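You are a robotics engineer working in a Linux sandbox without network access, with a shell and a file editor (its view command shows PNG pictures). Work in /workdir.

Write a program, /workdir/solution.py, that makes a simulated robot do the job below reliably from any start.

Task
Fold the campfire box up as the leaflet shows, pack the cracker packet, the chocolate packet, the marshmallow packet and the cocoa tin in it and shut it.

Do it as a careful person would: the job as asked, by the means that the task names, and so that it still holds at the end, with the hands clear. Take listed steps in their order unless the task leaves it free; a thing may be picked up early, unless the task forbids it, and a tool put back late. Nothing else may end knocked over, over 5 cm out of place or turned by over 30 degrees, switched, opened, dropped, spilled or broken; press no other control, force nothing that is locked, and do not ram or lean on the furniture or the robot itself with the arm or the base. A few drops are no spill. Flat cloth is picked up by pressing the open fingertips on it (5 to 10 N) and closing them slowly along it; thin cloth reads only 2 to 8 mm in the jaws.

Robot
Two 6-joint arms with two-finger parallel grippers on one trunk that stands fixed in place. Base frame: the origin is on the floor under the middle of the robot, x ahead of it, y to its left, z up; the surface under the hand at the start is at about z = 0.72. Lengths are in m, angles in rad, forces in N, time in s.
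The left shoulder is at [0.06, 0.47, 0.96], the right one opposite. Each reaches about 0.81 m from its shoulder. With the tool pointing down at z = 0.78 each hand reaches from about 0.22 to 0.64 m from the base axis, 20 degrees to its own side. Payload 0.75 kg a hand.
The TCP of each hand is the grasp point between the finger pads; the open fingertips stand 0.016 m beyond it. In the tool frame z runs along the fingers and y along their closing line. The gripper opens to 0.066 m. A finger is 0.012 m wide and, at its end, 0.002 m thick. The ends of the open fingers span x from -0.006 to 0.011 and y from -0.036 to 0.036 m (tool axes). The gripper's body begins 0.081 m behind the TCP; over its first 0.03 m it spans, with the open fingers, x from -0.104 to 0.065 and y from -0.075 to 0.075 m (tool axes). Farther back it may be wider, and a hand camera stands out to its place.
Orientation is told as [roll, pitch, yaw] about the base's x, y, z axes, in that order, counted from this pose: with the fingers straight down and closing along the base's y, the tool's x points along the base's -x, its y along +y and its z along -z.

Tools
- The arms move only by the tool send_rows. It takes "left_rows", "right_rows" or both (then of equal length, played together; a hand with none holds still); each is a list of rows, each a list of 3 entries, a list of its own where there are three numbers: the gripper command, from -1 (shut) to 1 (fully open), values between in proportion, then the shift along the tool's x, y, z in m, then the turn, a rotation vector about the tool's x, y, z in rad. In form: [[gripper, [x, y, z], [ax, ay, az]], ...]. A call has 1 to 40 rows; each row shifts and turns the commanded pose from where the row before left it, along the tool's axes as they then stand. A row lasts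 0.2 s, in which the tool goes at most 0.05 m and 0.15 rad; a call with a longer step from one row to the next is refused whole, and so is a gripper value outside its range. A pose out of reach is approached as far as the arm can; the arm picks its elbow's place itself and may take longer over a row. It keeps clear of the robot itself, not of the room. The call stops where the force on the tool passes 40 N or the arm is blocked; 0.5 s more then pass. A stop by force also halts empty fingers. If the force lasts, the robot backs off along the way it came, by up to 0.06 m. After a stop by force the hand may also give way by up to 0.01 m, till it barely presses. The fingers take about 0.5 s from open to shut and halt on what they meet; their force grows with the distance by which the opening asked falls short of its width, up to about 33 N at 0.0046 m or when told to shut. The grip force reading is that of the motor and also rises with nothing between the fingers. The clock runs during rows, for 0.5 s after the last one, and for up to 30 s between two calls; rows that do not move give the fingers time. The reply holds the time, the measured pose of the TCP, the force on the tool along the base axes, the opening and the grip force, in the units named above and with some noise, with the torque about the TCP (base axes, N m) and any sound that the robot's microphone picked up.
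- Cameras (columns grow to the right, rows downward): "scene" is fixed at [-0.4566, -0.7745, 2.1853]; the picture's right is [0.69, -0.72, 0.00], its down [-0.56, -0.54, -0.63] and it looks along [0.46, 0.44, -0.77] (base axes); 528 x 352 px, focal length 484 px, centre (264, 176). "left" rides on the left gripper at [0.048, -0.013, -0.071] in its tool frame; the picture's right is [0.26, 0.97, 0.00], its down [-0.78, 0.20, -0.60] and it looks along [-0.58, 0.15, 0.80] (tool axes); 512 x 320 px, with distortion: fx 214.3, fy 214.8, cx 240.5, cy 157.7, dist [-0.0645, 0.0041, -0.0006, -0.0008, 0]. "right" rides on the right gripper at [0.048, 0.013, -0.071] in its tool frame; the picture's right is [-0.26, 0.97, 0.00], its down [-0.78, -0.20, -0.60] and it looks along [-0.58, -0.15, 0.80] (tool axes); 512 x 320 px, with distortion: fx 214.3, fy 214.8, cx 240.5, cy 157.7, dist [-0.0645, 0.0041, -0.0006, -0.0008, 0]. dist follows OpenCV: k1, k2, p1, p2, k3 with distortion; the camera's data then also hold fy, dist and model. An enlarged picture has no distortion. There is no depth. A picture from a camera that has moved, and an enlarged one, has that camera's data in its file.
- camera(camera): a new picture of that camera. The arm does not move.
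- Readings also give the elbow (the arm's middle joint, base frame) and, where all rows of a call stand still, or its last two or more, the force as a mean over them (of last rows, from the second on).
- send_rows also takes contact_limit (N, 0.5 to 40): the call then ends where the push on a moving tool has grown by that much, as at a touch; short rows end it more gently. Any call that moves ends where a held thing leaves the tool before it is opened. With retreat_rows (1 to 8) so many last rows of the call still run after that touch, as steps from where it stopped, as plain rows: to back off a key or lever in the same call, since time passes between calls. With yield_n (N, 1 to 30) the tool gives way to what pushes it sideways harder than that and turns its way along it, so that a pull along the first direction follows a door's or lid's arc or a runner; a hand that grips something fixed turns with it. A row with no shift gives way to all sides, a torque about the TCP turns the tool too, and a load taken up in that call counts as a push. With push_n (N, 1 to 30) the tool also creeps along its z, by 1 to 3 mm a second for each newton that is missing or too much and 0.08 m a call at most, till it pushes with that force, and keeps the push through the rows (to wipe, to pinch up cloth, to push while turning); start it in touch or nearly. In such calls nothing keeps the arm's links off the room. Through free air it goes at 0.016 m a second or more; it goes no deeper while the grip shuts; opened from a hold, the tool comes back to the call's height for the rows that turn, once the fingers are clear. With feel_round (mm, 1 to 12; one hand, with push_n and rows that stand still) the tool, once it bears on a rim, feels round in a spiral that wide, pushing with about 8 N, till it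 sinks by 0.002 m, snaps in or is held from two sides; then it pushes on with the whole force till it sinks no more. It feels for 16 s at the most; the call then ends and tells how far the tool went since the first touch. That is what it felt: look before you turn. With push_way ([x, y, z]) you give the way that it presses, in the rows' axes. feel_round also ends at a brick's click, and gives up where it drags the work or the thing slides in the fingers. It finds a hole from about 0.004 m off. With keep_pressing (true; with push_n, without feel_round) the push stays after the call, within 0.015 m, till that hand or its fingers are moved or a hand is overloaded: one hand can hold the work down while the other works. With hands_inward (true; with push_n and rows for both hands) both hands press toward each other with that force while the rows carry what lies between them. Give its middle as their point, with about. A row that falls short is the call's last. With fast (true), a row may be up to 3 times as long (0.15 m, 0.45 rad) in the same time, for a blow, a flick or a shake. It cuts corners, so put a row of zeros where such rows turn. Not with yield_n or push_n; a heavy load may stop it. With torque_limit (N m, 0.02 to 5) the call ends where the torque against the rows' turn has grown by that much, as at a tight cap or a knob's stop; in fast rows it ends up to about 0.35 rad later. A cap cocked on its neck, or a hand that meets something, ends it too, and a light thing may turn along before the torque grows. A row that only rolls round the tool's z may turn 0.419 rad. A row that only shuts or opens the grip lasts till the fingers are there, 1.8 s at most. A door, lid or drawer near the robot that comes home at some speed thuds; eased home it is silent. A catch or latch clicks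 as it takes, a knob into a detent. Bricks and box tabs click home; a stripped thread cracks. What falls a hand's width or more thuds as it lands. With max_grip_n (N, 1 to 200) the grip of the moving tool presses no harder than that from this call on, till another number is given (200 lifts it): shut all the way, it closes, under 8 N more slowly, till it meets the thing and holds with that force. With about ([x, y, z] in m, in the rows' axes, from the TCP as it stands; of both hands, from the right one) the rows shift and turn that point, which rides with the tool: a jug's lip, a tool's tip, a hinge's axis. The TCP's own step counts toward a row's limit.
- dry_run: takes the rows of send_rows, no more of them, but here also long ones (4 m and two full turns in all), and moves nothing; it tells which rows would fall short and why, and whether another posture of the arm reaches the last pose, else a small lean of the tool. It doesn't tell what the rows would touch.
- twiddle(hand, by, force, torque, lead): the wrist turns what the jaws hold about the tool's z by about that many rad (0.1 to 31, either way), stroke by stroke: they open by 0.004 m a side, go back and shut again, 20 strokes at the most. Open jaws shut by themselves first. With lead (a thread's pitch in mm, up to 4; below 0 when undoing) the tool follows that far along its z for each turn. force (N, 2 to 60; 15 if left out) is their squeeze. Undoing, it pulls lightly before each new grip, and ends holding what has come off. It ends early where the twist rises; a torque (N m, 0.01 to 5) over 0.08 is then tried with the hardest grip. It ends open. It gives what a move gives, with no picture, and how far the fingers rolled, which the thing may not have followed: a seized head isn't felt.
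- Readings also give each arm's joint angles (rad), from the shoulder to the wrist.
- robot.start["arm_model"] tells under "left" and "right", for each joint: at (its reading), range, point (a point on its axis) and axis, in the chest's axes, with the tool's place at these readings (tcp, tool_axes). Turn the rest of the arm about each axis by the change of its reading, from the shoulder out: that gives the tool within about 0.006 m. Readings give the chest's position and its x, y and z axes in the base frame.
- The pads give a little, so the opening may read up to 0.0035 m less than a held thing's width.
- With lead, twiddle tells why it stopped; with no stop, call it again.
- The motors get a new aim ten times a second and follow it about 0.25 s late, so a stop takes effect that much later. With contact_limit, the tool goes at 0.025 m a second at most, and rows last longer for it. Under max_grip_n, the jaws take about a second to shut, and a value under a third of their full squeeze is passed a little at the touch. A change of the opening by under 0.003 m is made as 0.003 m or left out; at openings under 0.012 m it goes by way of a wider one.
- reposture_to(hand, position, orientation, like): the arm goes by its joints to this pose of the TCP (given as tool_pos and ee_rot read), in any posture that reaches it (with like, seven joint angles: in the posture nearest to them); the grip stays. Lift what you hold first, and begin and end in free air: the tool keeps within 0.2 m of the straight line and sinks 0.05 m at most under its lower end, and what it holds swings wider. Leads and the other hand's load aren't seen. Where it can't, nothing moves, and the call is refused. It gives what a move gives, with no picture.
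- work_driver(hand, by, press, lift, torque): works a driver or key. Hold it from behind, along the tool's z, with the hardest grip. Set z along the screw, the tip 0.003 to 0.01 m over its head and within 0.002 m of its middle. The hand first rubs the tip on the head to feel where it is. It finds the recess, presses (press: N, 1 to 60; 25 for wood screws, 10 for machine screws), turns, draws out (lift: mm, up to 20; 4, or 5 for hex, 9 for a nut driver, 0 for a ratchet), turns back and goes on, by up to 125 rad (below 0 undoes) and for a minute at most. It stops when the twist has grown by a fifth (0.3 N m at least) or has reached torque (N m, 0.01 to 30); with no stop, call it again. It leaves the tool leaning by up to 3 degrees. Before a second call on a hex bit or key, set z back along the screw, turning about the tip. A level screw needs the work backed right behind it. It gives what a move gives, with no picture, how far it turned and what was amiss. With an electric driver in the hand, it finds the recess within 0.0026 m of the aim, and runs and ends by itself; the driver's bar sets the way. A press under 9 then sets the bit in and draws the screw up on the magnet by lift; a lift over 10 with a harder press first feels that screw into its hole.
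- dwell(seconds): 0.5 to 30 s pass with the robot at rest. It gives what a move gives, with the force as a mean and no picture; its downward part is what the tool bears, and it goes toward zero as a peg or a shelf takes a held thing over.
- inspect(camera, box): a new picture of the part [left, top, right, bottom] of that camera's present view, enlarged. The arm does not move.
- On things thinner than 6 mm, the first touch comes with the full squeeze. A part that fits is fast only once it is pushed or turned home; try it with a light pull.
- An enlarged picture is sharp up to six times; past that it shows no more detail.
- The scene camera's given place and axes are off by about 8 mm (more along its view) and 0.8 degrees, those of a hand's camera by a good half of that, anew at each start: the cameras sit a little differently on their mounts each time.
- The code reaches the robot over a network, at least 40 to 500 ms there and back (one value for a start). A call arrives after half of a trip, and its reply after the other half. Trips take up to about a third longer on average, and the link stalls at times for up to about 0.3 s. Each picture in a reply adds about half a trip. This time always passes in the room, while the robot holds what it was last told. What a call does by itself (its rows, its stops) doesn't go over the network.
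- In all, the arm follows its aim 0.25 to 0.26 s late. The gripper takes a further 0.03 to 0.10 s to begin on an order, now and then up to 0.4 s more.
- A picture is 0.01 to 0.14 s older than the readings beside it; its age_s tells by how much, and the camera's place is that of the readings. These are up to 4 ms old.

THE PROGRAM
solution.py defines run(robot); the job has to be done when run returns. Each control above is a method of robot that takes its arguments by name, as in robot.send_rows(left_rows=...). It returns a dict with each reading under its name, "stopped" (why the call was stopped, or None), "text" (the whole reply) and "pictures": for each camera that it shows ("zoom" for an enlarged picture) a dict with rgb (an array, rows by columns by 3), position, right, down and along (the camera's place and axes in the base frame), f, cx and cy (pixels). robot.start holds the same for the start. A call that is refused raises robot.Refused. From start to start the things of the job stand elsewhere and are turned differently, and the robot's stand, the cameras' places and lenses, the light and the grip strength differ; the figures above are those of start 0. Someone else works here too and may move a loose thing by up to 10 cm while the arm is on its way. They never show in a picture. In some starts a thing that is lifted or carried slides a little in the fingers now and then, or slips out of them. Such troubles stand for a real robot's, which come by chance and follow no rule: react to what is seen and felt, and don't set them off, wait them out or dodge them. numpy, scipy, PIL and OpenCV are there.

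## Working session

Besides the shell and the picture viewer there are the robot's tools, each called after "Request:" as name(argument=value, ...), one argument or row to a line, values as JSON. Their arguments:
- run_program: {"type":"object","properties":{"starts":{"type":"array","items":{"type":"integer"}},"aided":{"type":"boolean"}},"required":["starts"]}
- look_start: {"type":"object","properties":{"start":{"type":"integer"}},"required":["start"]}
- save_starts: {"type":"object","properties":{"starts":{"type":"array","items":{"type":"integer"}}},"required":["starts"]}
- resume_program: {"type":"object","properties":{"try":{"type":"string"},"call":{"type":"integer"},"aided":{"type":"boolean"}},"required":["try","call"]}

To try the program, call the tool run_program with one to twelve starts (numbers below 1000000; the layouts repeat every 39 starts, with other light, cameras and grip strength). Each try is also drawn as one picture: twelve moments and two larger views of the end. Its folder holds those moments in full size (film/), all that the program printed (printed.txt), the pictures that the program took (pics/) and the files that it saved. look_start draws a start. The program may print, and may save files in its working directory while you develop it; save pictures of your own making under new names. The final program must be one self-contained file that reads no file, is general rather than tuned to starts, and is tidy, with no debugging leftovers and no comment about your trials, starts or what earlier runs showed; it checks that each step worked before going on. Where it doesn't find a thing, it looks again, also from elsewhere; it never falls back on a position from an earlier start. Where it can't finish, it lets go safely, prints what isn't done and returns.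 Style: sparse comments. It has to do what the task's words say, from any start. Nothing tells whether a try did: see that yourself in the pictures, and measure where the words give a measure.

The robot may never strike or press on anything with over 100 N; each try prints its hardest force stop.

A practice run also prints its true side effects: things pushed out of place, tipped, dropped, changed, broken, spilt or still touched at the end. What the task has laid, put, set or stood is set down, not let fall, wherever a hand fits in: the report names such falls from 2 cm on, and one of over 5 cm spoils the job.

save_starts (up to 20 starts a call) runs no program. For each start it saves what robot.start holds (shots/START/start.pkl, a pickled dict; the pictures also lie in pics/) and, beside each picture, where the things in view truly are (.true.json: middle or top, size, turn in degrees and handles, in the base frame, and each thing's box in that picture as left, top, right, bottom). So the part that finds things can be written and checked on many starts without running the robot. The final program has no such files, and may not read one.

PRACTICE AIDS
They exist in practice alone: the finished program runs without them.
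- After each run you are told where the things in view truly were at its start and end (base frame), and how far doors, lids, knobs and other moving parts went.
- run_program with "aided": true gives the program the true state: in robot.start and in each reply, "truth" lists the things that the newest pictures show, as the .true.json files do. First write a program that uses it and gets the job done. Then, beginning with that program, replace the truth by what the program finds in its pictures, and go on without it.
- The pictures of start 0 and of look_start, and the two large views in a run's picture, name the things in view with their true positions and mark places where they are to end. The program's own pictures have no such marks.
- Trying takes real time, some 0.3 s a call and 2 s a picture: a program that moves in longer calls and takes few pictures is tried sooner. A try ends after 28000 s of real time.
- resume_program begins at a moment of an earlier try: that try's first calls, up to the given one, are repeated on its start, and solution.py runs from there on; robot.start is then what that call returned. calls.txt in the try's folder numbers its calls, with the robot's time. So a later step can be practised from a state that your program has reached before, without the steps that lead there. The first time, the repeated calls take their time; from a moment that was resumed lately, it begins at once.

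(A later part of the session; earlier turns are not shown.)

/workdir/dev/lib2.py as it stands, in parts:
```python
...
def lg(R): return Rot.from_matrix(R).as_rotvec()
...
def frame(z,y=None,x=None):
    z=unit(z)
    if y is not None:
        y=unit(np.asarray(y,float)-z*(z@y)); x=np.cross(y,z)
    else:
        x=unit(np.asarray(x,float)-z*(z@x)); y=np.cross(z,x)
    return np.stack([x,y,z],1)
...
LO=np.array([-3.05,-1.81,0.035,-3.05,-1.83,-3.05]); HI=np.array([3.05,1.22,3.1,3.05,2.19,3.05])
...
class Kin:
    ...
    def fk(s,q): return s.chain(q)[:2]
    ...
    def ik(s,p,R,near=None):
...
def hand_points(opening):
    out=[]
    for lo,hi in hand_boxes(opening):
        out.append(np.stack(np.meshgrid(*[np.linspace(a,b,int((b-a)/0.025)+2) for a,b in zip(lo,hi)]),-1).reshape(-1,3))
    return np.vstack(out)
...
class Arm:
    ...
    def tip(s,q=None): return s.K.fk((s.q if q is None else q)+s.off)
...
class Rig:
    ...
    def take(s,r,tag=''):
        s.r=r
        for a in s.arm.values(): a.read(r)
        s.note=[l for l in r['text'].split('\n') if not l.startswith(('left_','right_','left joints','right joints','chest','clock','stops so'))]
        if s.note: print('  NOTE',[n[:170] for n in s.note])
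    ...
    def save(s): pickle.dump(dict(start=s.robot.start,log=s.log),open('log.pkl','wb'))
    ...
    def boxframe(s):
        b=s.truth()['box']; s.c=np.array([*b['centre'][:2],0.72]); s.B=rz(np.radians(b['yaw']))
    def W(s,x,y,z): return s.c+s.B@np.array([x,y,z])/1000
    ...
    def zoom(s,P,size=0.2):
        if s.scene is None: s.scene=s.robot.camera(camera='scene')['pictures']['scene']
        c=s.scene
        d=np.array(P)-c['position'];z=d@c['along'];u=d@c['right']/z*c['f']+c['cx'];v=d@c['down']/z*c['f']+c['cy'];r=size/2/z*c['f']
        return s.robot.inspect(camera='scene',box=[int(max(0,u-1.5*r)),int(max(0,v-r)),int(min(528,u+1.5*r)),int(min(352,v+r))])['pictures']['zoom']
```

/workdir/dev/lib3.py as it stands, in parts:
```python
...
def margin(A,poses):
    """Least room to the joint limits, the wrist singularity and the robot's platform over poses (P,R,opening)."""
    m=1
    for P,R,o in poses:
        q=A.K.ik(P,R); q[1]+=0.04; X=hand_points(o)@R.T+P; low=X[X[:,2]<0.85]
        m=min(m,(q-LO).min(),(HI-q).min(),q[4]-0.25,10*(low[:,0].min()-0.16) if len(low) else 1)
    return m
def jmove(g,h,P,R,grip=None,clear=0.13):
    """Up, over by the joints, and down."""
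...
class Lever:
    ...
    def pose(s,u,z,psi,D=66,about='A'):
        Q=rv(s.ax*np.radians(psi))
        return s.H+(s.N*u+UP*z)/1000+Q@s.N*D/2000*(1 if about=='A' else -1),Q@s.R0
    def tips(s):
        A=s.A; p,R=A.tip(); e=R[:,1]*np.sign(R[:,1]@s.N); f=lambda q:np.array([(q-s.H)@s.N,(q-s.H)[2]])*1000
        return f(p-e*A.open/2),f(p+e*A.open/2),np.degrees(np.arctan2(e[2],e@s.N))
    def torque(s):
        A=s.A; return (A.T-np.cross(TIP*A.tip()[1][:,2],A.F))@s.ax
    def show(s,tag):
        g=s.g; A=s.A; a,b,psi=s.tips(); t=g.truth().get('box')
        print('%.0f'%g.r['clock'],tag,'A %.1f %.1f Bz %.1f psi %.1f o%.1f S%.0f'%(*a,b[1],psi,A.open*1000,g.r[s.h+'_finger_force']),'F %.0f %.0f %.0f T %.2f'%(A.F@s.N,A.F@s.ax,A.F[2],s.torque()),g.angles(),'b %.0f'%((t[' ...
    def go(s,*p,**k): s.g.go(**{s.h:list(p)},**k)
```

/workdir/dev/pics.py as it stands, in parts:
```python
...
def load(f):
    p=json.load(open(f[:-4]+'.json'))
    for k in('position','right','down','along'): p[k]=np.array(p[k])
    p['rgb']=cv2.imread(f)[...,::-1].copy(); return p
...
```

Request:
run_program(
  starts=[10,49],
  aided=true,
)

```text
start 10: the program ran to its end; ended at 9 s after 2 calls; force stops 0; side effects: none; picture: runs/030_start10/film.png
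truly, at the start (base frame, m): campfire box middle [0.377, -0.041, 0.721], turned -5.0 degrees; cracker packet middle [0.684, -0.338, 0.734], turned 48.0 degrees; campfire box inside top [0.378, -0.039, 0.723], turned -5.0 degrees; chocolate packet middle [0.376, -0.333, 0.729], turned 48.0 degrees; marshmallow packet middle [0.522, 0.396, 0.734], turned 176.0 degrees; cocoa tin middle [0.31, 0.348, 0.734], turned -38.0 degrees; campfire box inner wall middle [0.362, -0.208, 0.721], turned to -0.0 degrees (shut 90.0, open 0.0); campfire box wall top middle [0.364, -0.18, 0.721], turned to -0.0 degrees (shut 90.0, open 0.0); campfire box front wall middle [0.367, -0.152, 0.721], turned to -0.0 degrees (shut 90.0, open 0.0); campfire box right front ear middle [0.483, -0.164, 0.721], turned to -0.0 degrees (shut 90.0, open 0.0); campfire box left lid wing middle [0.292, 0.19, 0.721], turned to 0.0 degrees (shut 90.0, open 0.0); campfire box left back ear middle [0.272, 0.081, 0.721], turned to 0.0 degrees (shut 90.0, open 0.0); campfire box back wall middle [0.388, 0.07, 0.721], turned to -0.0 degrees (shut 90.0, open 0.0); campfire box lid middle [0.398, 0.176, 0.721], turned to 0.0 degrees (shut 90.0, open 0.0); campfire box right side middle [0.494, -0.052, 0.721], turned to 0.0 degrees (shut 90.0, open 0.0); campfire box left side middle [0.261, -0.03, 0.721], turned to 0.0 degrees (shut 90.0, open 0.0)
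truly, at the end (base frame, m): campfire box middle [0.377, -0.041, 0.721], turned -5.0 degrees; cracker packet middle [0.684, -0.338, 0.734], turned 48.0 degrees; campfire box inside top [0.378, -0.039, 0.723], turned -5.0 degrees; chocolate packet middle [0.376, -0.333, 0.729], turned 48.0 degrees; marshmallow packet middle [0.522, 0.396, 0.734], turned 176.0 degrees; cocoa tin middle [0.31, 0.348, 0.734], turned -38.0 degrees; campfire box left back ear middle [0.272, 0.081, 0.721], turned to 0.0 degrees (shut 90.0, open 0.0); campfire box left side middle [0.261, -0.03, 0.721], turned to 0.0 degrees (shut 90.0, open 0.0); campfire box back wall middle [0.388, 0.07, 0.721], turned to -0.0 degrees (shut 90.0, open 0.0); campfire box left lid wing middle [0.292, 0.19, 0.721], turned to 0.0 degrees (shut 90.0, open 0.0); campfire box left front ear middle [0.251, -0.142, 0.721], turned to -0.0 degrees (shut 90.0, open 0.0); campfire box lid middle [0.398, 0.176, 0.721], turned to 0.0 degrees (shut 90.0, open 0.0); campfire box front wall middle [0.367, -0.152, 0.721], turned to -0.0 degrees (shut 90.0, open 0.0); campfire box inner wall middle [0.362, -0.208, 0.721], turned to -0.0 degrees (shut 90.0, open 0.0); campfire box wall top middle [0.364, -0.18, 0.721], turned to -0.0 degrees (shut 90.0, open 0.0); campfire box right back ear middle [0.504, 0.059, 0.721], turned to 0.0 degrees (shut 90.0, open 0.0)
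truly, parts that move: campfire box inner wall turns from 90 (shut) to 0 (open) degrees: -0 at the start, -0 to -0 on the way, -0 at the end; campfire box wall top turns from 90 (shut) to 0 (open) degrees: -0 at the start, -0 to -0 on the way, -0 at the end; campfire box front wall turns from 90 (shut) to 0 (open) degrees: -0 at the start, -0 to -0 on the way, -0 at the end; campfire box right front ear turns from 90 (shut) to 0 (open) degrees: -0 at the start, -0 to -0 on the way, -0 at the end; campfire box left lid wing turns from 90 (shut) to 0 (open) degrees: 0 at the start, 0 to 0 on the way, 0 at the end; campfire box left back ear turns from 90 (shut) to 0 (open) degrees: 0 at the start, 0 to 0 on the way, 0 at the end; campfire box back wall turns from 90 (shut) to 0 (open) degrees: -0 at the start, -0 to -0 on the way, -0 at the end; campfire box lid turns from 90 (shut) to 0 (open) degrees: 0 at the start, 0 to 0 on the way, 0 at the end

start 49: the program ran to its end; ended at 11 s after 4 calls; force stops 0; side effects: none; picture: runs/030_start49/film.png
truly, at the start (base frame, m): campfire box middle [0.377, -0.041, 0.721], turned -5.0 degrees; cracker packet middle [0.684, -0.338, 0.734], turned 48.0 degrees; campfire box inside top [0.378, -0.039, 0.723], turned -5.0 degrees; chocolate packet middle [0.376, -0.333, 0.729], turned 48.0 degrees; marshmallow packet middle [0.522, 0.396, 0.734], turned 176.0 degrees; cocoa tin middle [0.31, 0.348, 0.734], turned -38.0 degrees; campfire box lid middle [0.398, 0.176, 0.721], turned to 0.0 degrees (shut 90.0, open 0.0); campfire box back wall middle [0.388, 0.07, 0.721], turned to -0.0 degrees (shut 90.0, open 0.0); campfire box left lid wing middle [0.292, 0.19, 0.721], turned to 0.0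 degrees (shut 90.0, open 0.0); campfire box lid flap middle [0.408, 0.278, 0.721], turned to 0.0 degrees (shut 90.0, open 0.0); campfire box right lid wing middle [0.504, 0.17, 0.721], turned to 0.0 degrees (shut 90.0, open 0.0); campfire box left back ear middle [0.272, 0.081, 0.721], turned to 0.0 degrees (shut 90.0, open 0.0); campfire box right back ear middle [0.504, 0.059, 0.721], turned to 0.0 degrees (shut 90.0, open 0.0); campfire box front wall middle [0.367, -0.152, 0.721], turned to -0.0 degrees (shut 90.0, open 0.0); campfire box wall top middle [0.364, -0.18, 0.721], turned to -0.0 degrees (shut 90.0, open 0.0); campfire box inner wall middle [0.362, -0.208, 0.721], turned to -0.0 degrees (shut 90.0, open 0.0)
truly, at the end (base frame, m): campfire box middle [0.377, -0.041, 0.721], turned -5.0 degrees; cracker packet middle [0.684, -0.338, 0.734], turned 48.0 degrees; campfire box inside top [0.378, -0.039, 0.723], turned -5.0 degrees; chocolate packet middle [0.376, -0.333, 0.729], turned 48.0 degrees; marshmallow packet middle [0.522, 0.396, 0.734], turned 176.0 degrees; cocoa tin middle [0.31, 0.348, 0.734], turned -38.0 degrees; campfire box left back ear middle [0.272, 0.081, 0.721], turned to 0.0 degrees (shut 90.0, open 0.0); campfire box left side middle [0.261, -0.03, 0.721], turned to 0.0 degrees (shut 90.0, open 0.0); campfire box back wall middle [0.388, 0.07, 0.721], turned to -0.0 degrees (shut 90.0, open 0.0); campfire box left lid wing middle [0.292, 0.19, 0.721], turned to 0.0 degrees (shut 90.0, open 0.0); campfire box left front ear middle [0.251, -0.142, 0.721], turned to -0.0 degrees (shut 90.0, open 0.0); campfire box lid middle [0.398, 0.176, 0.721], turned to 0.0 degrees (shut 90.0, open 0.0); campfire box front wall middle [0.367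, -0.152, 0.721], turned to -0.0 degrees (shut 90.0, open 0.0); campfire box inner wall middle [0.362, -0.208, 0.721], turned to -0.0 degrees (shut 90.0, open 0.0); campfire box wall top middle [0.364, -0.18, 0.721], turned to -0.0 degrees (shut 90.0, open 0.0); campfire box right back ear middle [0.504, 0.059, 0.721], turned to 0.0 degrees (shut 90.0, open 0.0)
truly, parts that move: campfire box lid turns from 90 (shut) to 0 (open) degrees: 0 at the start, 0 to 0 on the way, 0 at the end; campfire box back wall turns from 90 (shut) to 0 (open) degrees: -0 at the start, -0 to -0 on the way, -0 at the end; campfire box left lid wing turns from 90 (shut) to 0 (open) degrees: 0 at the start, 0 to 0 on the way, 0 at the end; campfire box lid flap turns from 90 (shut) to 0 (open) degrees: 0 at the start, 0 to 0 on the way, 0 at the end; campfire box right lid wing turns from 90 (shut) to 0 (open) degrees: 0 at the start, 0 to 0 on the way, 0 at the end; campfire box left back ear turns from 90 (shut) to 0 (open) degrees: 0 at the start, 0 to 0 on the way, 0 at the end; campfire box right back ear turns from 90 (shut) to 0 (open) degrees: 0 at the start, 0 to 0 on the way, 0 at the end; campfire box front wall turns from 90 (shut) to 0 (open) degrees: -0 at the start, -0 to -0 on the way, -0 at the end
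```

```bash
cd /workdir; cat runs/030_start10/out.txt; grep -v roll runs/030_start49/out.txt
```

```text
lean -0.3 margin 0.10
  NOTE ["left hand out of reach, approached as far as the arm can: row 26 (row 26: the arm would meet the robot's body; short by 0.006 m and 0.0 rad)"]
ERR stopped
lean -0.3 margin 0.10
  NOTE ["left hand out of reach, approached as far as the arm can: row 4 (row 4: the arm would meet the robot's body; short by 0.004 m and 0.0 rad)"]
ERR stopped
```

```bash
cd /workdir; cp solution.py dev/exp30.py; cat > solution.py <<'E'
import sys,os; sys.path.insert(0,'/workdir/dev')
from lib3 import *
def run(robot):
    g=Rig(robot); rng=np.random.default_rng(0); out=[]
    for grip in (1,-1):
        g.go(left=[(None,None,grip)]*4)
        A=g.arm['left']
        n=0
        while n<110:
            R=frame([rng.uniform(-0.6,0.6),rng.uniform(-0.6,0.3),-1],x=[np.cos(a:=rng.uniform(-0.9,3.6)),np.sin(a),0])
            y=rng.uniform(-0.1,0.3); z=rng.choice([0.722,0.722,0.75,0.78,0.82,0.87]); P0=np.array([0.36,y,z]); P1=np.array([0.1,y,z])
            q=A.K.ik(P0,R)
            if min((q-LO).min(),(HI-q).min(),q[4]-0.2)<0.05: continue
            p0,Q0=A.K.fk(A.qc)
            rows=[[grip,(Q0.T@(P0-TIP*R[:,2]-p0+TIP*Q0[:,2])).tolist(),lg(Q0.T@R).tolist()]]+[[grip,(R.T@(P1-P0)/13).tolist(),[0,0,0]]]*13
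            r=robot.dry_run(left_rows=rows); out.append((grip,R,P0,r['text'])); n+=1
    pickle.dump(out,open('probe.pkl','wb'))
E
```

```text
(no output)
```

Request:
run_program(
  starts=[10],
)

```text
start 10: the program ran to its end; ended at 67 s after 222 calls; force stops 0; side effects: none; picture: runs/031_start10/film.png
truly, at the start (base frame, m): campfire box middle [0.377, -0.041, 0.721], turned -5.0 degrees; cracker packet middle [0.684, -0.338, 0.734], turned 48.0 degrees; campfire box inside top [0.378, -0.039, 0.723], turned -5.0 degrees; chocolate packet middle [0.376, -0.333, 0.729], turned 48.0 degrees; marshmallow packet middle [0.522, 0.396, 0.734], turned 176.0 degrees; cocoa tin middle [0.31, 0.348, 0.734], turned -38.0 degrees; campfire box inner wall middle [0.362, -0.208, 0.721], turned to -0.0 degrees (shut 90.0, open 0.0); campfire box wall top middle [0.364, -0.18, 0.721], turned to -0.0 degrees (shut 90.0, open 0.0); campfire box front wall middle [0.367, -0.152, 0.721], turned to -0.0 degrees (shut 90.0, open 0.0); campfire box right front ear middle [0.483, -0.164, 0.721], turned to -0.0 degrees (shut 90.0, open 0.0); campfire box left lid wing middle [0.292, 0.19, 0.721], turned to 0.0 degrees (shut 90.0, open 0.0); campfire box left back ear middle [0.272, 0.081, 0.721], turned to 0.0 degrees (shut 90.0, open 0.0); campfire box back wall middle [0.388, 0.07, 0.721], turned to -0.0 degrees (shut 90.0, open 0.0); campfire box lid middle [0.398, 0.176, 0.721], turned to 0.0 degrees (shut 90.0, open 0.0); campfire box right side middle [0.494, -0.052, 0.721], turned to 0.0 degrees (shut 90.0, open 0.0); campfire box left side middle [0.261, -0.03, 0.721], turned to 0.0 degrees (shut 90.0, open 0.0)
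truly, at the end (base frame, m): campfire box middle [0.377, -0.041, 0.721], turned -5.0 degrees; cracker packet middle [0.684, -0.338, 0.734], turned 48.0 degrees; campfire box inside top [0.378, -0.039, 0.723], turned -5.0 degrees; chocolate packet middle [0.376, -0.333, 0.729], turned 48.0 degrees; marshmallow packet middle [0.522, 0.396, 0.734], turned 176.0 degrees; cocoa tin middle [0.31, 0.348, 0.734], turned -38.0 degrees; campfire box wall top middle [0.364, -0.18, 0.721], turned to -0.0 degrees (shut 90.0, open 0.0); campfire box inner wall middle [0.362, -0.208, 0.721], turned to -0.0 degrees (shut 90.0, open 0.0); campfire box front wall middle [0.367, -0.152, 0.721], turned to -0.0 degrees (shut 90.0, open 0.0); campfire box right front ear middle [0.483, -0.164, 0.721], turned to -0.0 degrees (shut 90.0, open 0.0); campfire box left lid wing middle [0.292, 0.19, 0.721], turned to 0.0 degrees (shut 90.0, open 0.0); campfire box left back ear middle [0.272, 0.081, 0.721], turned to 0.0 degrees (shut 90.0, open 0.0); campfire box back wall middle [0.388, 0.07, 0.721], turned to -0.0 degrees (shut 90.0, open 0.0); campfire box lid middle [0.398, 0.176, 0.721], turned to 0.0 degrees (shut 90.0, open 0.0); campfire box right side middle [0.494, -0.052, 0.721], turned to 0.0 degrees (shut 90.0, open 0.0); campfire box left side middle [0.261, -0.03, 0.721], turned to 0.0 degrees (shut 90.0, open 0.0)
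truly, parts that move: campfire box inner wall turns from 90 (shut) to 0 (open) degrees: -0 at the start, -0 to -0 on the way, -0 at the end; campfire box wall top turns from 90 (shut) to 0 (open) degrees: -0 at the start, -0 to -0 on the way, -0 at the end; campfire box front wall turns from 90 (shut) to 0 (open) degrees: -0 at the start, -0 to -0 on the way, -0 at the end; campfire box right front ear turns from 90 (shut) to 0 (open) degrees: -0 at the start, -0 to -0 on the way, -0 at the end; campfire box left lid wing turns from 90 (shut) to 0 (open) degrees: 0 at the start, 0 to 0 on the way, 0 at the end; campfire box left back ear turns from 90 (shut) to 0 (open) degrees: 0 at the start, 0 to 0 on the way, 0 at the end; campfire box back wall turns from 90 (shut) to 0 (open) degrees: -0 at the start, -0 to -0 on the way, -0 at the end; campfire box lid turns from 90 (shut) to 0 (open) degrees: 0 at the start, 0 to 0 on the way, 0 at the end
```

```bash
cd /workdir; python3 -c "
import pickle
o=pickle.load(open('runs/031_start10/probe.pkl','rb'))
for x in o[:4]: print(x[2],x[3][:700]);print()
"
```

```text
[ 0.36       -0.09338895  0.722     ] left hand would fall short: row 1, 2, 3, 4, 5, 6, 7, 8, 9, 10, 11, 12, 13, 14 (row 1: joint 6 at its end (1 is at the shoulder); short by 0.049 m and 0.332 rad; no clear posture reaches the last pose from here)

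[0.36    0.11745 0.82   ] left hand would fall short: row 7, 8, 9, 10, 11, 12, 13, 14 (row 7: the arm would meet the robot's body; short by 0.005 m and 0.0 rad; no clear posture reaches the last pose from here)

[0.36       0.24296171 0.78      ] left hand would fall short: row 1, 2, 3, 4, 5, 6, 7, 8, 9, 10, 11, 12, 13, 14 (row 1: joint 6 at its end (1 is at the shoulder); short by 0.058 m and 0.506 rad; no clear posture reaches the last pose from here)

[0.36       0.29888397 0.82      ] left hand would fall short: row 9, 10, 11, 12, 13, 14 (row 9: the arm would meet the robot's body; short by 0.021 m and 0.0 rad; no clear posture reaches the last pose from here)
```

```bash
cd /workdir; cat > /tmp/fitp.py <<'E'
import sys; sys.path.insert(0,'/workdir/dev')
from lib2 import *
o=pickle.load(open('runs/031_start10/probe.pkl','rb')); D=[]
for grip,R,P0,t in o:
    m=re.search(r"\(row (\d+): the arm would meet the robot's body; short by ([\d.]+) m and ([\d.]+)",t)
    if m and int(m[1])>1: D.append((grip,R,np.array([P0[0]-0.02*(int(m[1])-1)+float(m[2]),*P0[1:]])))
print(len(D))
for zt in (0.8,0.82,0.83,0.84,0.85,0.86,0.88):
    for op in (None,0.066):
        e=[]
        for grip,R,P in D:
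            X=hand_points(op or 0.033*(grip+1))@R.T+P; L=X[X[:,2]<zt]; e.append(L[:,0].min() if len(L) else np.nan)
        e=np.array(e); print(zt,op,np.isnan(e).sum(),np.nanpercentile(e,[0,10,50,90,100]).round(3))
for z in (0.722,0.75,0.78,0.82,0.87):
    e=[]
    for grip,R,P in D:
        if abs(P[2]-z)<1e-3:
            X=hand_points(0.033*(grip+1))@R.T+P; L=X[X[:,2]<0.86]; e.append(L[:,0].min() if len(L) else -P[0])
    print(z,np.sort(e).round(3))
E
python3 /tmp/fitp.py
```

```text
149
0.8 None 34 [0.17  0.174 0.187 0.221 0.278]
0.8 0.066 31 [0.145 0.17  0.183 0.213 0.267]
0.82 None 0 [0.167 0.172 0.179 0.198 0.243]
0.82 0.066 0 [0.145 0.165 0.178 0.2   0.24 ]
0.83 None 0 [0.147 0.171 0.177 0.184 0.24 ]
0.83 0.066 0 [0.136 0.161 0.176 0.186 0.24 ]
0.84 None 0 [0.092 0.165 0.174 0.179 0.182]
0.84 0.066 0 [0.092 0.152 0.173 0.179 0.182]
0.85 None 0 [0.092 0.161 0.171 0.178 0.181]
0.85 0.066 0 [0.092 0.149 0.17  0.177 0.181]
0.86 None 0 [0.076 0.151 0.169 0.177 0.18 ]
0.86 0.066 0 [0.076 0.145 0.168 0.177 0.18 ]
0.88 None 0 [0.056 0.136 0.166 0.177 0.179]
0.88 0.066 0 [0.056 0.131 0.164 0.176 0.179]
0.722 [0.138 0.143 0.146 0.149 0.159 0.162 0.163 0.164 0.165 0.166 0.167 0.168
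 0.168 0.168 0.168 0.169 0.17  0.17  0.172 0.173 0.173 0.173 0.174 0.174
 0.174 0.174 0.175 0.175 0.176 0.176 0.176 0.176 0.176 0.176 0.176 0.176
 0.177 0.177 0.177 0.177 0.177 0.178 0.178 0.178 0.178 0.178 0.178 0.178
 0.179]
0.75 [0.09  0.148 0.151 0.153 0.156 0.157 0.162 0.164 0.164 0.165 0.165 0.165
 0.166 0.169 0.169 0.169 0.169 0.171 0.171 0.171 0.171 0.172 0.172 0.175
 0.175 0.175 0.176 0.177 0.177 0.178 0.18 ]
0.78 [0.086 0.101 0.128 0.131 0.152 0.158 0.158 0.161 0.162 0.162 0.166 0.168
 0.169 0.169 0.169 0.169 0.17  0.17  0.171 0.171 0.171 0.171 0.172 0.172
 0.173 0.173 0.173 0.173 0.173 0.175 0.18 ]
0.82 [0.076 0.146 0.147 0.15  0.151 0.152 0.152 0.152 0.154 0.155 0.157 0.16
 0.161 0.163 0.165 0.166 0.166 0.167 0.167 0.167 0.167 0.168 0.169 0.169
 0.169 0.169 0.17  0.17  0.17  0.17  0.171 0.172 0.172 0.172 0.173 0.174
 0.174 0.178]
0.87 []
```

```bash
cd /workdir
sed -i 's/low=X\[X\[:,2\]<0.85\]/low=X[X[:,2]<0.84]/; s/low\[:,0\].min()-0.16)/low[:,0].min()-0.176)/' dev/lib3.py; cp dev/exp30.py solution.py; sed -i 's/(91.5,-40)/(91.5,-55)/' solution.py
```

```text
(no output)
```

Request:
run_program(
  starts=[2,41],
  aided=true,
)

```text
start 2: the program ran to its end; ended at 83 s after 38 calls; force stops 0; side effects: campfire is still touched; campfire left side is still touched; picture: runs/032_start2/film.png
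truly, at the start (base frame, m): campfire box middle [0.41, -0.009, 0.721], turned -7.0 degrees; cracker packet middle [0.58, -0.298, 0.734], turned 128.0 degrees; campfire box inside top [0.411, -0.008, 0.723], turned -7.0 degrees; chocolate packet middle [0.45, -0.364, 0.729], turned -122.0 degrees; marshmallow packet middle [0.596, 0.399, 0.734], turned -98.0 degrees; cocoa tin middle [0.402, 0.413, 0.734], turned 51.0 degrees; campfire box lid flap middle [0.448, 0.309, 0.721], turned to 0.0 degrees (shut 90.0, open 0.0); campfire box lid middle [0.436, 0.207, 0.721], turned to 0.0 degrees (shut 90.0, open 0.0); campfire box left lid wing middle [0.331, 0.223, 0.721], turned to 0.0 degrees (shut 90.0, open 0.0); campfire box left front ear middle [0.282, -0.107, 0.721], turned to -0.0 degrees (shut 90.0, open 0.0); campfire box right lid wing middle [0.542, 0.198, 0.721], turned to 0.0 degrees (shut 90.0, open 0.0); campfire box wall top middle [0.394, -0.149, 0.721], turned to -0.0 degrees (shut 90.0, open 0.0); campfire box front wall middle [0.398, -0.12, 0.721], turned to -0.0 degrees (shut 90.0, open 0.0); campfire box inner wall middle [0.391, -0.176, 0.721], turned to -0.0 degrees (shut 90.0, open 0.0); campfire box back wall middle [0.423, 0.102, 0.721], turned to -0.0 degrees (shut 90.0, open 0.0); campfire box left side middle [0.295, 0.004, 0.721], turned to 0.0 degrees (shut 90.0, open 0.0)
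truly, at the end (base frame, m): campfire box middle [0.459, -0.027, 0.721], turned -9.0 degrees; cracker packet middle [0.58, -0.298, 0.734], turned 128.0 degrees; campfire box inside top [0.459, -0.025, 0.723], turned -9.0 degrees; chocolate packet middle [0.45, -0.364, 0.729], turned -122.0 degrees; campfire box left side middle [0.379, -0.015, 0.744], turned to 115.4 degrees (shut 90.0, open 0.0); campfire box left back ear middle [0.396, 0.095, 0.744], turned to 0.0 degrees (shut 90.0, open 0.0); campfire box back wall middle [0.476, 0.084, 0.722], turned to 0.2 degrees (shut 90.0, open 0.0); campfire box left front ear middle [0.362, -0.126, 0.744], turned to 0.0 degrees (shut 90.0, open 0.0); campfire box left lid wing middle [0.388, 0.208, 0.722], turned to 0.0 degrees (shut 90.0, open 0.0); campfire box lid middle [0.492, 0.189, 0.722], turned to -0.2 degrees (shut 90.0, open 0.0); campfire box front wall middle [0.442, -0.137, 0.722], turned to 0.2 degrees (shut 90.0, open 0.0); campfire box right side middle [0.574, -0.045, 0.722], turned to 0.0 degrees (shut 90.0, open 0.0); campfire box right back ear middle [0.591, 0.065, 0.722], turned to 0.2 degrees (shut 90.0, open 0.0); campfire box wall top middle [0.437, -0.165, 0.722], turned to -0.0 degrees (shut 90.0, open 0.0); campfire box inner wall middle [0.433, -0.193, 0.722], turned to -0.0 degrees (shut 90.0, open 0.0); campfire box right front ear middle [0.557, -0.156, 0.722], turned to 0.2 degrees (shut 90.0, open 0.0)
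truly, parts that move: campfire box lid flap turns from 90 (shut) to 0 (open) degrees: 0 at the start, 0 to 0 on the way, 0 at the end; campfire box lid turns from 90 (shut) to 0 (open) degrees: 0 at the start, -0.2 to 0 on the way, -0.2 at the end; campfire box left lid wing turns from 90 (shut) to 0 (open) degrees: 0 at the start, 0 to 0 on the way, 0 at the end; campfire box left front ear turns from 90 (shut) to 0 (open) degrees: -0 at the start, -0 to -0 on the way, 0 at the end; campfire box right lid wing turns from 90 (shut) to 0 (open) degrees: 0 at the start, 0 to 0 on the way, 0 at the end; campfire box wall top turns from 90 (shut) to 0 (open) degrees: -0 at the start, -0 to -0 on the way, -0 at the end; campfire box front wall turns from 90 (shut) to 0 (open) degrees: -0 at the start, -0 to 0.2 on the way, 0.2 at the end; campfire box inner wall turns from 90 (shut) to 0 (open) degrees: -0 at the start, -0 to -0 on the way, -0 at the end

start 41: the program ran to its end; ended at 34 s after 21 calls; force stops 1, the hardest at 40 N; side effects: none; picture: runs/032_start41/film.png
truly, at the start (base frame, m): campfire box middle [0.41, -0.009, 0.721], turned -7.0 degrees; cracker packet middle [0.58, -0.298, 0.734], turned 128.0 degrees; campfire box inside top [0.411, -0.008, 0.723], turned -7.0 degrees; chocolate packet middle [0.45, -0.364, 0.729], turned -122.0 degrees; marshmallow packet middle [0.596, 0.399, 0.734], turned -98.0 degrees; cocoa tin middle [0.402, 0.413, 0.734], turned 51.0 degrees; campfire box inner wall middle [0.391, -0.176, 0.721], turned to -0.0 degrees (shut 90.0, open 0.0); campfire box wall top middle [0.394, -0.149, 0.721], turned to -0.0 degrees (shut 90.0, open 0.0); campfire box front wall middle [0.398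, -0.12, 0.721], turned to -0.0 degrees (shut 90.0, open 0.0); campfire box left lid wing middle [0.331, 0.223, 0.721], turned to 0.0 degrees (shut 90.0, open 0.0); campfire box lid middle [0.436, 0.207, 0.721], turned to 0.0 degrees (shut 90.0, open 0.0); campfire box back wall middle [0.423, 0.102, 0.721], turned to -0.0 degrees (shut 90.0, open 0.0); campfire box left back ear middle [0.308, 0.115, 0.721], turned to 0.0 degrees (shut 90.0, open 0.0); campfire box left front ear middle [0.282, -0.107, 0.721], turned to -0.0 degrees (shut 90.0, open 0.0); campfire box right front ear middle [0.513, -0.135, 0.721], turned to -0.0 degrees (shut 90.0, open 0.0); campfire box lid flap middle [0.448, 0.309, 0.721], turned to 0.0 degrees (shut 90.0, open 0.0)
truly, at the end (base frame, m): campfire box middle [0.418, -0.012, 0.721], turned -6.0 degrees; cracker packet middle [0.58, -0.298, 0.734], turned 128.0 degrees; campfire box inside top [0.418, -0.011, 0.723], turned -6.0 degrees; chocolate packet middle [0.45, -0.364, 0.729], turned -122.0 degrees; marshmallow packet middle [0.596, 0.399, 0.734], turned -98.0 degrees; campfire box left back ear middle [0.314, 0.11, 0.728], turned to 0.0 degrees (shut 90.0, open 0.0); campfire box left side middle [0.302, -0.001, 0.728], turned to 15.3 degrees (shut 90.0, open 0.0); campfire box back wall middle [0.429, 0.099, 0.722], turned to 0.3 degrees (shut 90.0, open 0.0); campfire box left lid wing middle [0.334, 0.219, 0.722], turned to 0.0 degrees (shut 90.0, open 0.0); campfire box left front ear middle [0.292, -0.113, 0.728], turned to 0.0 degrees (shut 90.0, open 0.0); campfire box lid middle [0.439, 0.205, 0.722], turned to -0.3 degrees (shut 90.0, open 0.0); campfire box front wall middle [0.407, -0.124, 0.722], turned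 to 0.1 degrees (shut 90.0, open 0.0); campfire box wall top middle [0.404, -0.152, 0.722], turned to -0.0 degrees (shut 90.0, open 0.0); campfire box right back ear middle [0.545, 0.087, 0.722], turned to 0.0 degrees (shut 90.0, open 0.0); campfire box right side middle [0.534, -0.024, 0.722], turned to 0.0 degrees (shut 90.0, open 0.0); campfire box inner wall middle [0.401, -0.18, 0.722], turned to -0.0 degrees (shut 90.0, open 0.0)
truly, parts that move: campfire box inner wall turns from 90 (shut) to 0 (open) degrees: -0 at the start, -0 to -0 on the way, -0 at the end; campfire box wall top turns from 90 (shut) to 0 (open) degrees: -0 at the start, -0 to -0 on the way, -0 at the end; campfire box front wall turns from 90 (shut) to 0 (open) degrees: -0 at the start, -0 to 0.1 on the way, 0.1 at the end; campfire box left lid wing turns from 90 (shut) to 0 (open) degrees: 0 at the start, 0 to 0 on the way, 0 at the end; campfire box lid turns from 90 (shut) to 0 (open) degrees: 0 at the start, -0.3 to 0 on the way, -0.3 at the end; campfire box back wall turns from 90 (shut) to 0 (open) degrees: -0 at the start, -0 to 0.3 on the way, 0.3 at the end; campfire box left back ear turns from 90 (shut) to 0 (open) degrees: 0 at the start, 0 to 0 on the way, 0 at the end; campfire box left front ear turns from 90 (shut) to 0 (open) degrees: -0 at the start, -0 to -0 on the way, 0 at the end
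```

```bash
cd /workdir; cat runs/032_start2/out.txt; grep -v roll runs/032_start41/out.txt
```

```text
lean -0.3 margin 0.08
11 touch A -7.1 13.5 Bz 3.6 psi -8.6 o66.0 S0 F 12 17 24 T 0.64  b 0
22 lev A -7.8 4.8 Bz 3.8 psi -0.9 o65.8 S0 F 5 6 24 T -0.77  b -1
[ 0.1  0.4  0.5  0.5  0.5  0.4  0.4  0.5  0.5  0.5  0.1 -0.8]
28 close A -6.2 4.8 Bz 3.7 psi -1.0 o56.7 S11 F 3 4 25 T -0.89  b 1
29  roll9 A -6.3 5.3 Bz 13.0 psi 7.9 o56.4 S9 F 11 6 24 T -1.12 ls=11 b 1
31  roll22 A 0.7 6.5 Bz 23.7 psi 21.2 o47.4 S18 F 10 6 26 T -0.65 ls=22 b -0
33  roll35 A -2.7 6.9 Bz 33.0 psi 33.5 o47.3 S16 F 17 10 31 T -0.97 ls=35 b -3
34  roll45 A -4.1 7.2 Bz 39.2 psi 43.1 o46.9 S16 F 16 11 32 T -0.82 ls=44 b -4
REST 19.0
42 shut s=12 A -2.8 5.2 Bz 7.1 psi 2.2 o50.4 S13 F 7 5 24 T -0.74 ls=20 b 1
44  roll14 A -1.6 5.9 Bz 16.4 psi 13.4 o45.4 S18 F 15 9 26 T -0.92 ls=32 b -2
45  roll26 A -5.0 6.6 Bz 25.5 psi 24.9 o45.0 S17 F 16 9 28 T -0.90 ls=44 b -5
47  roll38 A -6.3 7.6 Bz 33.8 psi 36.5 o44.2 S17 F 14 8 28 T -0.64 ls=56 b -6
48  roll44 A -7.0 7.8 Bz 37.3 psi 42.3 o43.7 S15 F 18 11 32 T -0.76 ls=62 b -6
REST 30.1
56 shut s=16 A -8.3 5.5 Bz 6.8 psi 1.6 o43.8 S6 F 1 -0 18 T -0.40 ls=45 b -0
58  roll15 A -0.3 6.8 Bz 7.6 psi 14.0 o3.4 S11 F 2 -3 15 T -0.30 ls=98 b 2
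REST 51.9
67 shut s=22 A -15.4 5.6 Bz 6.3 psi 1.3 o33.1 S5 F -2 -1 16 T -0.30 ls=68 b 2
69  roll14 A -10.8 6.0 Bz 9.1 psi 13.3 o13.3 S13 F 11 7 23 T -0.57 ls=103 b 3
70  roll25 A -11.4 6.7 Bz 7.7 psi 24.8 o2.2 S17 F 17 9 28 T -0.47 ls=114 b -8
REST 60.5
79 shut s=22 A -16.8 5.5 Bz 6.2 psi 1.3 o34.2 S4 F -0 -1 17 T -0.36 ls=70 b 3
81  roll14 A -12.6 6.2 Bz 9.9 psi 13.3 o16.3 S18 F 12 6 22 T -0.61 ls=107 b 5
83  roll26 A -11.7 7.6 Bz 8.6 psi 25.8 o2.2 S18 F 15 9 25 T -0.20 ls=115 b -8
ERR left joint limit [-0.69  1.38  0.45 -0.53  1.65  0.93]
lean -0.3 margin 0.08
11 touch A -6.1 13.0 Bz 3.4 psi -8.4 o66.0 S0 F 11 16 26 T 0.88  b 0
22 lev A -7.5 4.8 Bz 3.8 psi -0.9 o65.5 S0 F 8 8 26 T -0.97  b -1
[ 0.3  0.5  0.6  0.5  0.5  0.5  0.6  0.6  0.6  0.6  0.2 -1. ]
27 close A -6.9 4.8 Bz 3.5 psi -1.3 o56.4 S12 F 1 4 25 T -0.43  b 0
  NOTE ['stopped in row 3 (left hand): the force on the tool passed its limit at 40 N (the readings are from after the stop); the commanded pose is now the measured one']
ERR stopped
```

```bash
cd /workdir
cat >> dev/lib3.py <<'E'
    def follow(s):
        s.ua,s.za=s.tips()[0]
    def at(s,psi,D=None,grip=None,F=None,dz=0):
        return (*s.pose(s.ua,s.za+dz,psi,s.A.open*1000 if D is None else D),grip,None if F is None else -UP*F)
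    def seat(s):
        ub=s.L+5; psi=-8; pose=s.pose
        jmove(s.g,s.h,*pose(ub,25,psi,about='B'),1); s.g.robot.camera(camera=s.h)
        s.go(pose(ub,10,psi,about='B'),pose(ub,0,psi,about='B'),v=0.004); zb=s.tips()[1][1]
        s.go((*pose(ub,zb,psi,about='B'),None,-UP*24)); T=[s.torque()]
        while T[-1]>max(-0.5,max(T)-0.6) and psi<8:
            psi+=0.7; s.go(pose(ub,zb,psi,about='B')); T.append(s.torque())
        s.level=psi; s.psi=psi; s.follow(); s.z0=s.za
        s.go((None,None,-1),opt=dict(max_grip_n=12)); s.follow(); s.show('seated')
        return s.A.open*1000>s.L-3
    def roll(s,to,F=20,opt={},step=12):
        for p in np.linspace(s.psi,to,int(np.ceil(abs(to-s.psi)/step))+1)[1:]:
            s.go(s.at(p,F=F),w=0.06,opt=opt); s.psi=p; s.follow(); s.show(' roll')
            if s.A.open*1000<s.L-15 and to>40: break
    def release(s,back=3):
        D=s.A.open*1000; p=max(s.psi-15,s.level+3); q=s.level+back; s.za=s.z0+0.5*(s.za-s.z0)
        s.go(s.at(s.psi,F=10),s.at(p),*[s.at(p,d,d/33-1,6) for d in np.linspace(D,66,int((66-D)/5)+2)[1:]],s.at(q,66),s.at(q,66,F=0,dz=8),w=0.1); s.psi=q
    def squeeze(s,shift=-8):
        s.ua+=shift; s.za=s.z0
        s.go(s.at(s.psi,dz=8),s.at(s.psi),s.at(s.psi,F=20),v=0.005)
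        D=66
        while D>6 and s.A.open*1000<D+2.5:
            ds=np.maximum(0,D-np.array([4,8,12])); D=ds[-1]
            s.go(*[s.at(s.psi,d,d/33-1) for d in ds],opt=dict(max_grip_n=18)); s.show('  cl')
        s.follow(); s.go(s.at(s.psi,grip=-1)); s.follow(); s.show('shut')
E
cat > solution.py <<'E'
import sys,os; sys.path.insert(0,'/workdir/dev')
from lib3 import *
def run(robot):
    try: job(robot)
    except RuntimeError as e: print('ERR',e)
def job(robot):
    var=int(os.getcwd().split('start')[-1])//39
    g=Rig(robot); home=lambda k:jmove(g,k,np.array([0.36,0.33 if k=='left' else -0.33,0.9]),frame([0,0,-1],x=[-1,0,0]))
    g.boxframe(); home('right'); W=g.W
    V=Lever(g,'left',(-91.5,50),(-1,0),50); A=V.A
    if not V.seat(): return
    V.roll(9,24); V.roll(45,20,dict(max_grip_n=18))
    for k in range(3):
        V.release(); V.show('REST'); V.squeeze()
        if A.open<0.02: break
        V.roll(45)
    V.roll(5)
    for t in (30,30): g.take(robot.dwell(seconds=t)); V.show('dwell')
    V.release(); V.show('REST')
    g.take(robot.dwell(seconds=30)); V.show('dwell')
    V.squeeze(); V.roll(25); V.release(); V.show('REST')
    p,R=A.tip(); V.go((p+UP*0.08,R)); g.boxframe(); B=g.B
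    Rh=B@frame([0,0.5,-1],x=[0,-1,0]); jmove(g,'right',W(20,-55,25),Rh,-1)
    g.go(right=[(W(20,-55,3),Rh)],v=0.005); z=g.arm['right'].tip()[0][2]-0.72
    g.go(right=[(W(20,-55,z*1000),Rh,None,-UP*26)]); g.show('hold')
    R=B@frame([0.25,-0.35,-1],x=[0,1,0]); r=43
    arc=lambda a:W(-91.5-r*np.cos(np.radians(a))-4*np.sin(np.radians(a)),50,V.z0-1.5+r*np.sin(np.radians(a))-4*np.cos(np.radians(a)))
    for top in (130,150,165,180):
        jmove(g,'left',arc(50)+g.B@[-0.01,0,0],R,-1,clear=0.08)
        for a in range(70,top+1,20 if top==130 else 5):
            g.go(left=[(arc(a),R)],v=0.005)
            if a%20==10 or a==top: g.show(f'arc{a}',['left'])
        g.go(left=[(arc(a),R) for a in range(top-10,49,-10)],v=0.005); g.show('REST',['left'])
    g.zoom(V.H,0.3); g.save()
E
```

```text
(no output)
```

Request:
run_program(
  starts=[2],
  aided=true,
)

```text
start 2: the program ran to its end; ended at 195 s after 56 calls; force stops 0; side effects: campfire is still touched; picture: runs/033_start2/film.png
truly, at the start (base frame, m): campfire box middle [0.41, -0.009, 0.721], turned -7.0 degrees; cracker packet middle [0.58, -0.298, 0.734], turned 128.0 degrees; campfire box inside top [0.411, -0.008, 0.723], turned -7.0 degrees; chocolate packet middle [0.45, -0.364, 0.729], turned -122.0 degrees; marshmallow packet middle [0.596, 0.399, 0.734], turned -98.0 degrees; cocoa tin middle [0.402, 0.413, 0.734], turned 51.0 degrees; campfire box lid flap middle [0.448, 0.309, 0.721], turned to 0.0 degrees (shut 90.0, open 0.0); campfire box lid middle [0.436, 0.207, 0.721], turned to 0.0 degrees (shut 90.0, open 0.0); campfire box left lid wing middle [0.331, 0.223, 0.721], turned to 0.0 degrees (shut 90.0, open 0.0); campfire box left front ear middle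 [0.282, -0.107, 0.721], turned to -0.0 degrees (shut 90.0, open 0.0); campfire box right lid wing middle [0.542, 0.198, 0.721], turned to 0.0 degrees (shut 90.0, open 0.0); campfire box wall top middle [0.394, -0.149, 0.721], turned to -0.0 degrees (shut 90.0, open 0.0); campfire box front wall middle [0.398, -0.12, 0.721], turned to -0.0 degrees (shut 90.0, open 0.0); campfire box inner wall middle [0.391, -0.176, 0.721], turned to -0.0 degrees (shut 90.0, open 0.0); campfire box back wall middle [0.423, 0.102, 0.721], turned to -0.0 degrees (shut 90.0, open 0.0); campfire box left side middle [0.295, 0.004, 0.721], turned to 0.0 degrees (shut 90.0, open 0.0)
truly, at the end (base frame, m): campfire box middle [0.383, -0.011, 0.721], turned -9.0 degrees; cracker packet middle [0.58, -0.298, 0.734], turned 128.0 degrees; chocolate packet middle [0.45, -0.364, 0.729], turned -122.0 degrees; marshmallow packet middle [0.596, 0.399, 0.734], turned -98.0 degrees; campfire box front wall middle [0.365, -0.121, 0.722], turned to 0.1 degrees (shut 90.0, open 0.0); campfire box left side middle [0.28, 0.006, 0.743], turned to 58.5 degrees (shut 90.0, open 0.0); campfire box wall top middle [0.361, -0.149, 0.722], turned to 0.0 degrees (shut 90.0, open 0.0); campfire box left back ear middle [0.298, 0.116, 0.743], turned to 0.4 degrees (shut 90.0, open 0.0); campfire box right front ear middle [0.48, -0.14, 0.722], turned to 0.2 degrees (shut 90.0, open 0.0); campfire box inner wall middle [0.356, -0.177, 0.722], turned to 0.0 degrees (shut 90.0, open 0.0); campfire box right side middle [0.498, -0.029, 0.722], turned to 0.0 degrees (shut 90.0, open 0.0); campfire box left front ear middle [0.262, -0.105, 0.743], turned to 0.0 degrees (shut 90.0, open 0.0); campfire box back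 wall middle [0.401, 0.099, 0.722], turned to 0.0 degrees (shut 90.0, open 0.0); campfire box left lid wing middle [0.313, 0.225, 0.722], turned to 0.0 degrees (shut 90.0, open 0.0); campfire box lid middle [0.418, 0.205, 0.722], turned to -0.0 degrees (shut 90.0, open 0.0); leaflet middle [0.75, 0.006, 0.853], turned -81.0 degrees
truly, parts that move: campfire box lid flap turns from 90 (shut) to 0 (open) degrees: 0 at the start, 0 to 0 on the way, 0 at the end; campfire box lid turns from 90 (shut) to 0 (open) degrees: 0 at the start, -0.1 to 0 on the way, -0 at the end; campfire box left lid wing turns from 90 (shut) to 0 (open) degrees: 0 at the start, 0 to 0 on the way, 0 at the end; campfire box left front ear turns from 90 (shut) to 0 (open) degrees: -0 at the start, -0 to -0 on the way, 0 at the end; campfire box right lid wing turns from 90 (shut) to 0 (open) degrees: 0 at the start, 0 to 0 on the way, 0 at the end; campfire box wall top turns from 90 (shut) to 0 (open) degrees: -0 at the start, -0 to -0 on the way, 0 at the end; campfire box front wall turns from 90 (shut) to 0 (open) degrees: -0 at the start, -0 to 0.3 on the way, 0.1 at the end; campfire box inner wall turns from 90 (shut) to 0 (open) degrees: -0 at the start, -0 to -0 on the way, 0 at the end
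```

```bash
cd /workdir; cat runs/033_start2/out.txt
```

```text
lean -0.3 margin 0.08
26 seated A -6.2 4.9 Bz 3.6 psi -1.3 o56.9 S11 F -0 1 24 T -0.40  b 1
28  roll A -6.3 5.4 Bz 13.4 psi 8.2 o56.5 S10 F 6 3 21 T -1.04 ls=11 b 1
29  roll A 2.0 6.4 Bz 22.5 psi 19.9 o47.4 S17 F 9 9 24 T -0.90 ls=21 b 1
30  roll A 1.0 7.0 Bz 31.4 psi 31.2 o47.3 S16 F 10 7 25 T -1.03 ls=32 b 1
33  roll A 14.0 6.5 Bz 6.5 psi 43.3 o0.0 S10 F -1 -1 8 T 0.01 ls=15 b 15
39 REST A 16.3 10.9 Bz 12.9 psi 1.8 o66.0 S0 F -6 -6 -5 T 0.20 ls=15 b 13
43   cl A 8.9 5.1 Bz 6.1 psi 1.0 o54.9 S3 F 5 3 20 T -0.77 ls=15 b 14
45   cl A 13.3 4.7 Bz 6.5 psi 2.1 o49.5 S18 F 11 10 27 T -0.77 ls=18 b 14
46 shut A 20.2 6.9 Bz 7.6 psi 1.0 o41.5 S18 F -3 -4 12 T -0.33 ls=19 b 13
48  roll A 19.8 8.6 Bz 16.5 psi 11.2 o40.6 S19 F 4 3 19 T -0.81 ls=29 b 13
49  roll A 18.5 10.0 Bz 24.9 psi 21.5 o40.5 S18 F 5 5 22 T -0.90 ls=40 b 13
50  roll A 17.1 10.9 Bz 32.3 psi 32.0 o40.5 S19 F 7 6 24 T -0.91 ls=50 b 13
52  roll A 15.4 11.5 Bz 38.8 psi 42.4 o40.5 S18 F 9 6 25 T -0.84 ls=61 b 13
57 REST A 17.2 14.0 Bz 15.9 psi 1.6 o66.0 S0 F -3 -5 -5 T -0.04 ls=29 b 14
60   cl A 9.7 5.2 Bz 6.5 psi 1.3 o53.9 S0 F 6 6 21 T -0.76 ls=29 b 14
62   cl A 12.0 5.2 Bz 6.4 psi 1.6 o43.0 S4 F 6 6 22 T -0.59 ls=38 b 15
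63   cl A 13.1 5.4 Bz 6.3 psi 1.6 o31.3 S3 F 9 9 25 T -0.69 ls=54 b 15
64   cl A 13.1 5.3 Bz 6.0 psi 1.8 o19.3 S2 F 8 7 24 T -0.63 ls=70 b 15
65   cl A 13.3 5.7 Bz 5.9 psi 1.6 o6.1 S2 F 7 6 22 T -0.42 ls=85 b 15
66 shut A 16.3 5.8 Bz 5.9 psi 1.8 o2.7 S20 F -7 -7 7 T 0.09 ls=88 b 18
67  roll A 16.9 6.0 Bz 6.2 psi 5.1 o2.5 S19 F 5 4 19 T -0.44 ls=90 b 19
98 dwell A 16.3 6.1 Bz 6.3 psi 5.4 o2.4 S19 F 2 2 20 T -0.25 ls=92 b 19
128 dwell A 16.0 6.1 Bz 6.3 psi 5.4 o2.4 S19 F 1 1 20 T -0.19 ls=92 b 19
133 REST A 20.9 9.1 Bz 11.5 psi 2.1 o65.5 S0 F -1 -2 -5 T -0.11 ls=53 b 23
164 dwell A 19.9 14.8 Bz 16.9 psi 1.8 o65.5 S0 F -1 -2 -2 T -0.02 ls=53 b 23
168   cl A 11.7 5.1 Bz 6.4 psi 1.4 o53.6 S0 F 4 5 20 T -0.64 ls=53 b 24
169   cl A 13.0 5.3 Bz 6.0 psi 1.0 o41.7 S0 F 5 5 20 T -0.60 ls=53 b 25
170   cl A 13.6 5.4 Bz 6.1 psi 1.4 o30.3 S0 F 7 6 22 T -0.59 ls=62 b 25
171   cl A 13.9 5.5 Bz 6.0 psi 1.4 o18.4 S0 F 7 7 21 T -0.46 ls=76 b 25
173   cl A 16.0 5.4 Bz 5.7 psi 1.9 o8.3 S10 F 9 9 23 T -0.45 ls=89 b 25
173 shut A 22.0 5.9 Bz 6.0 psi 1.6 o2.4 S30 F -6 -7 7 T 0.03 ls=88 b 25
175  roll A 21.7 6.3 Bz 6.8 psi 12.6 o2.2 S19 F 4 2 20 T -0.54 ls=98 b 26
176  roll A 21.2 6.7 Bz 7.7 psi 23.8 o2.5 S20 F 5 3 22 T -0.76 ls=106 b 26
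182 REST A 23.2 13.4 Bz 15.2 psi 1.5 o65.8 S0 F -6 -6 -6 T -0.01 ls=58 b 27
192 hold l[-123.6 47.2 97.5] e[-0.7 -2.6 3.2] F[1 -1 -3] o65.8 r[17.9 -55.4 6.5] e[-2.1 -0.4 -0.3] F[6 8 10] o0.0 ls=58 box[-0 1 1] -9 0
  NOTE ["left hand out of reach, approached as far as the arm can: row 10 (row 10: the arm would meet the robot's body; short by 0.02 m and 0.0 rad)"]
ERR stopped
```

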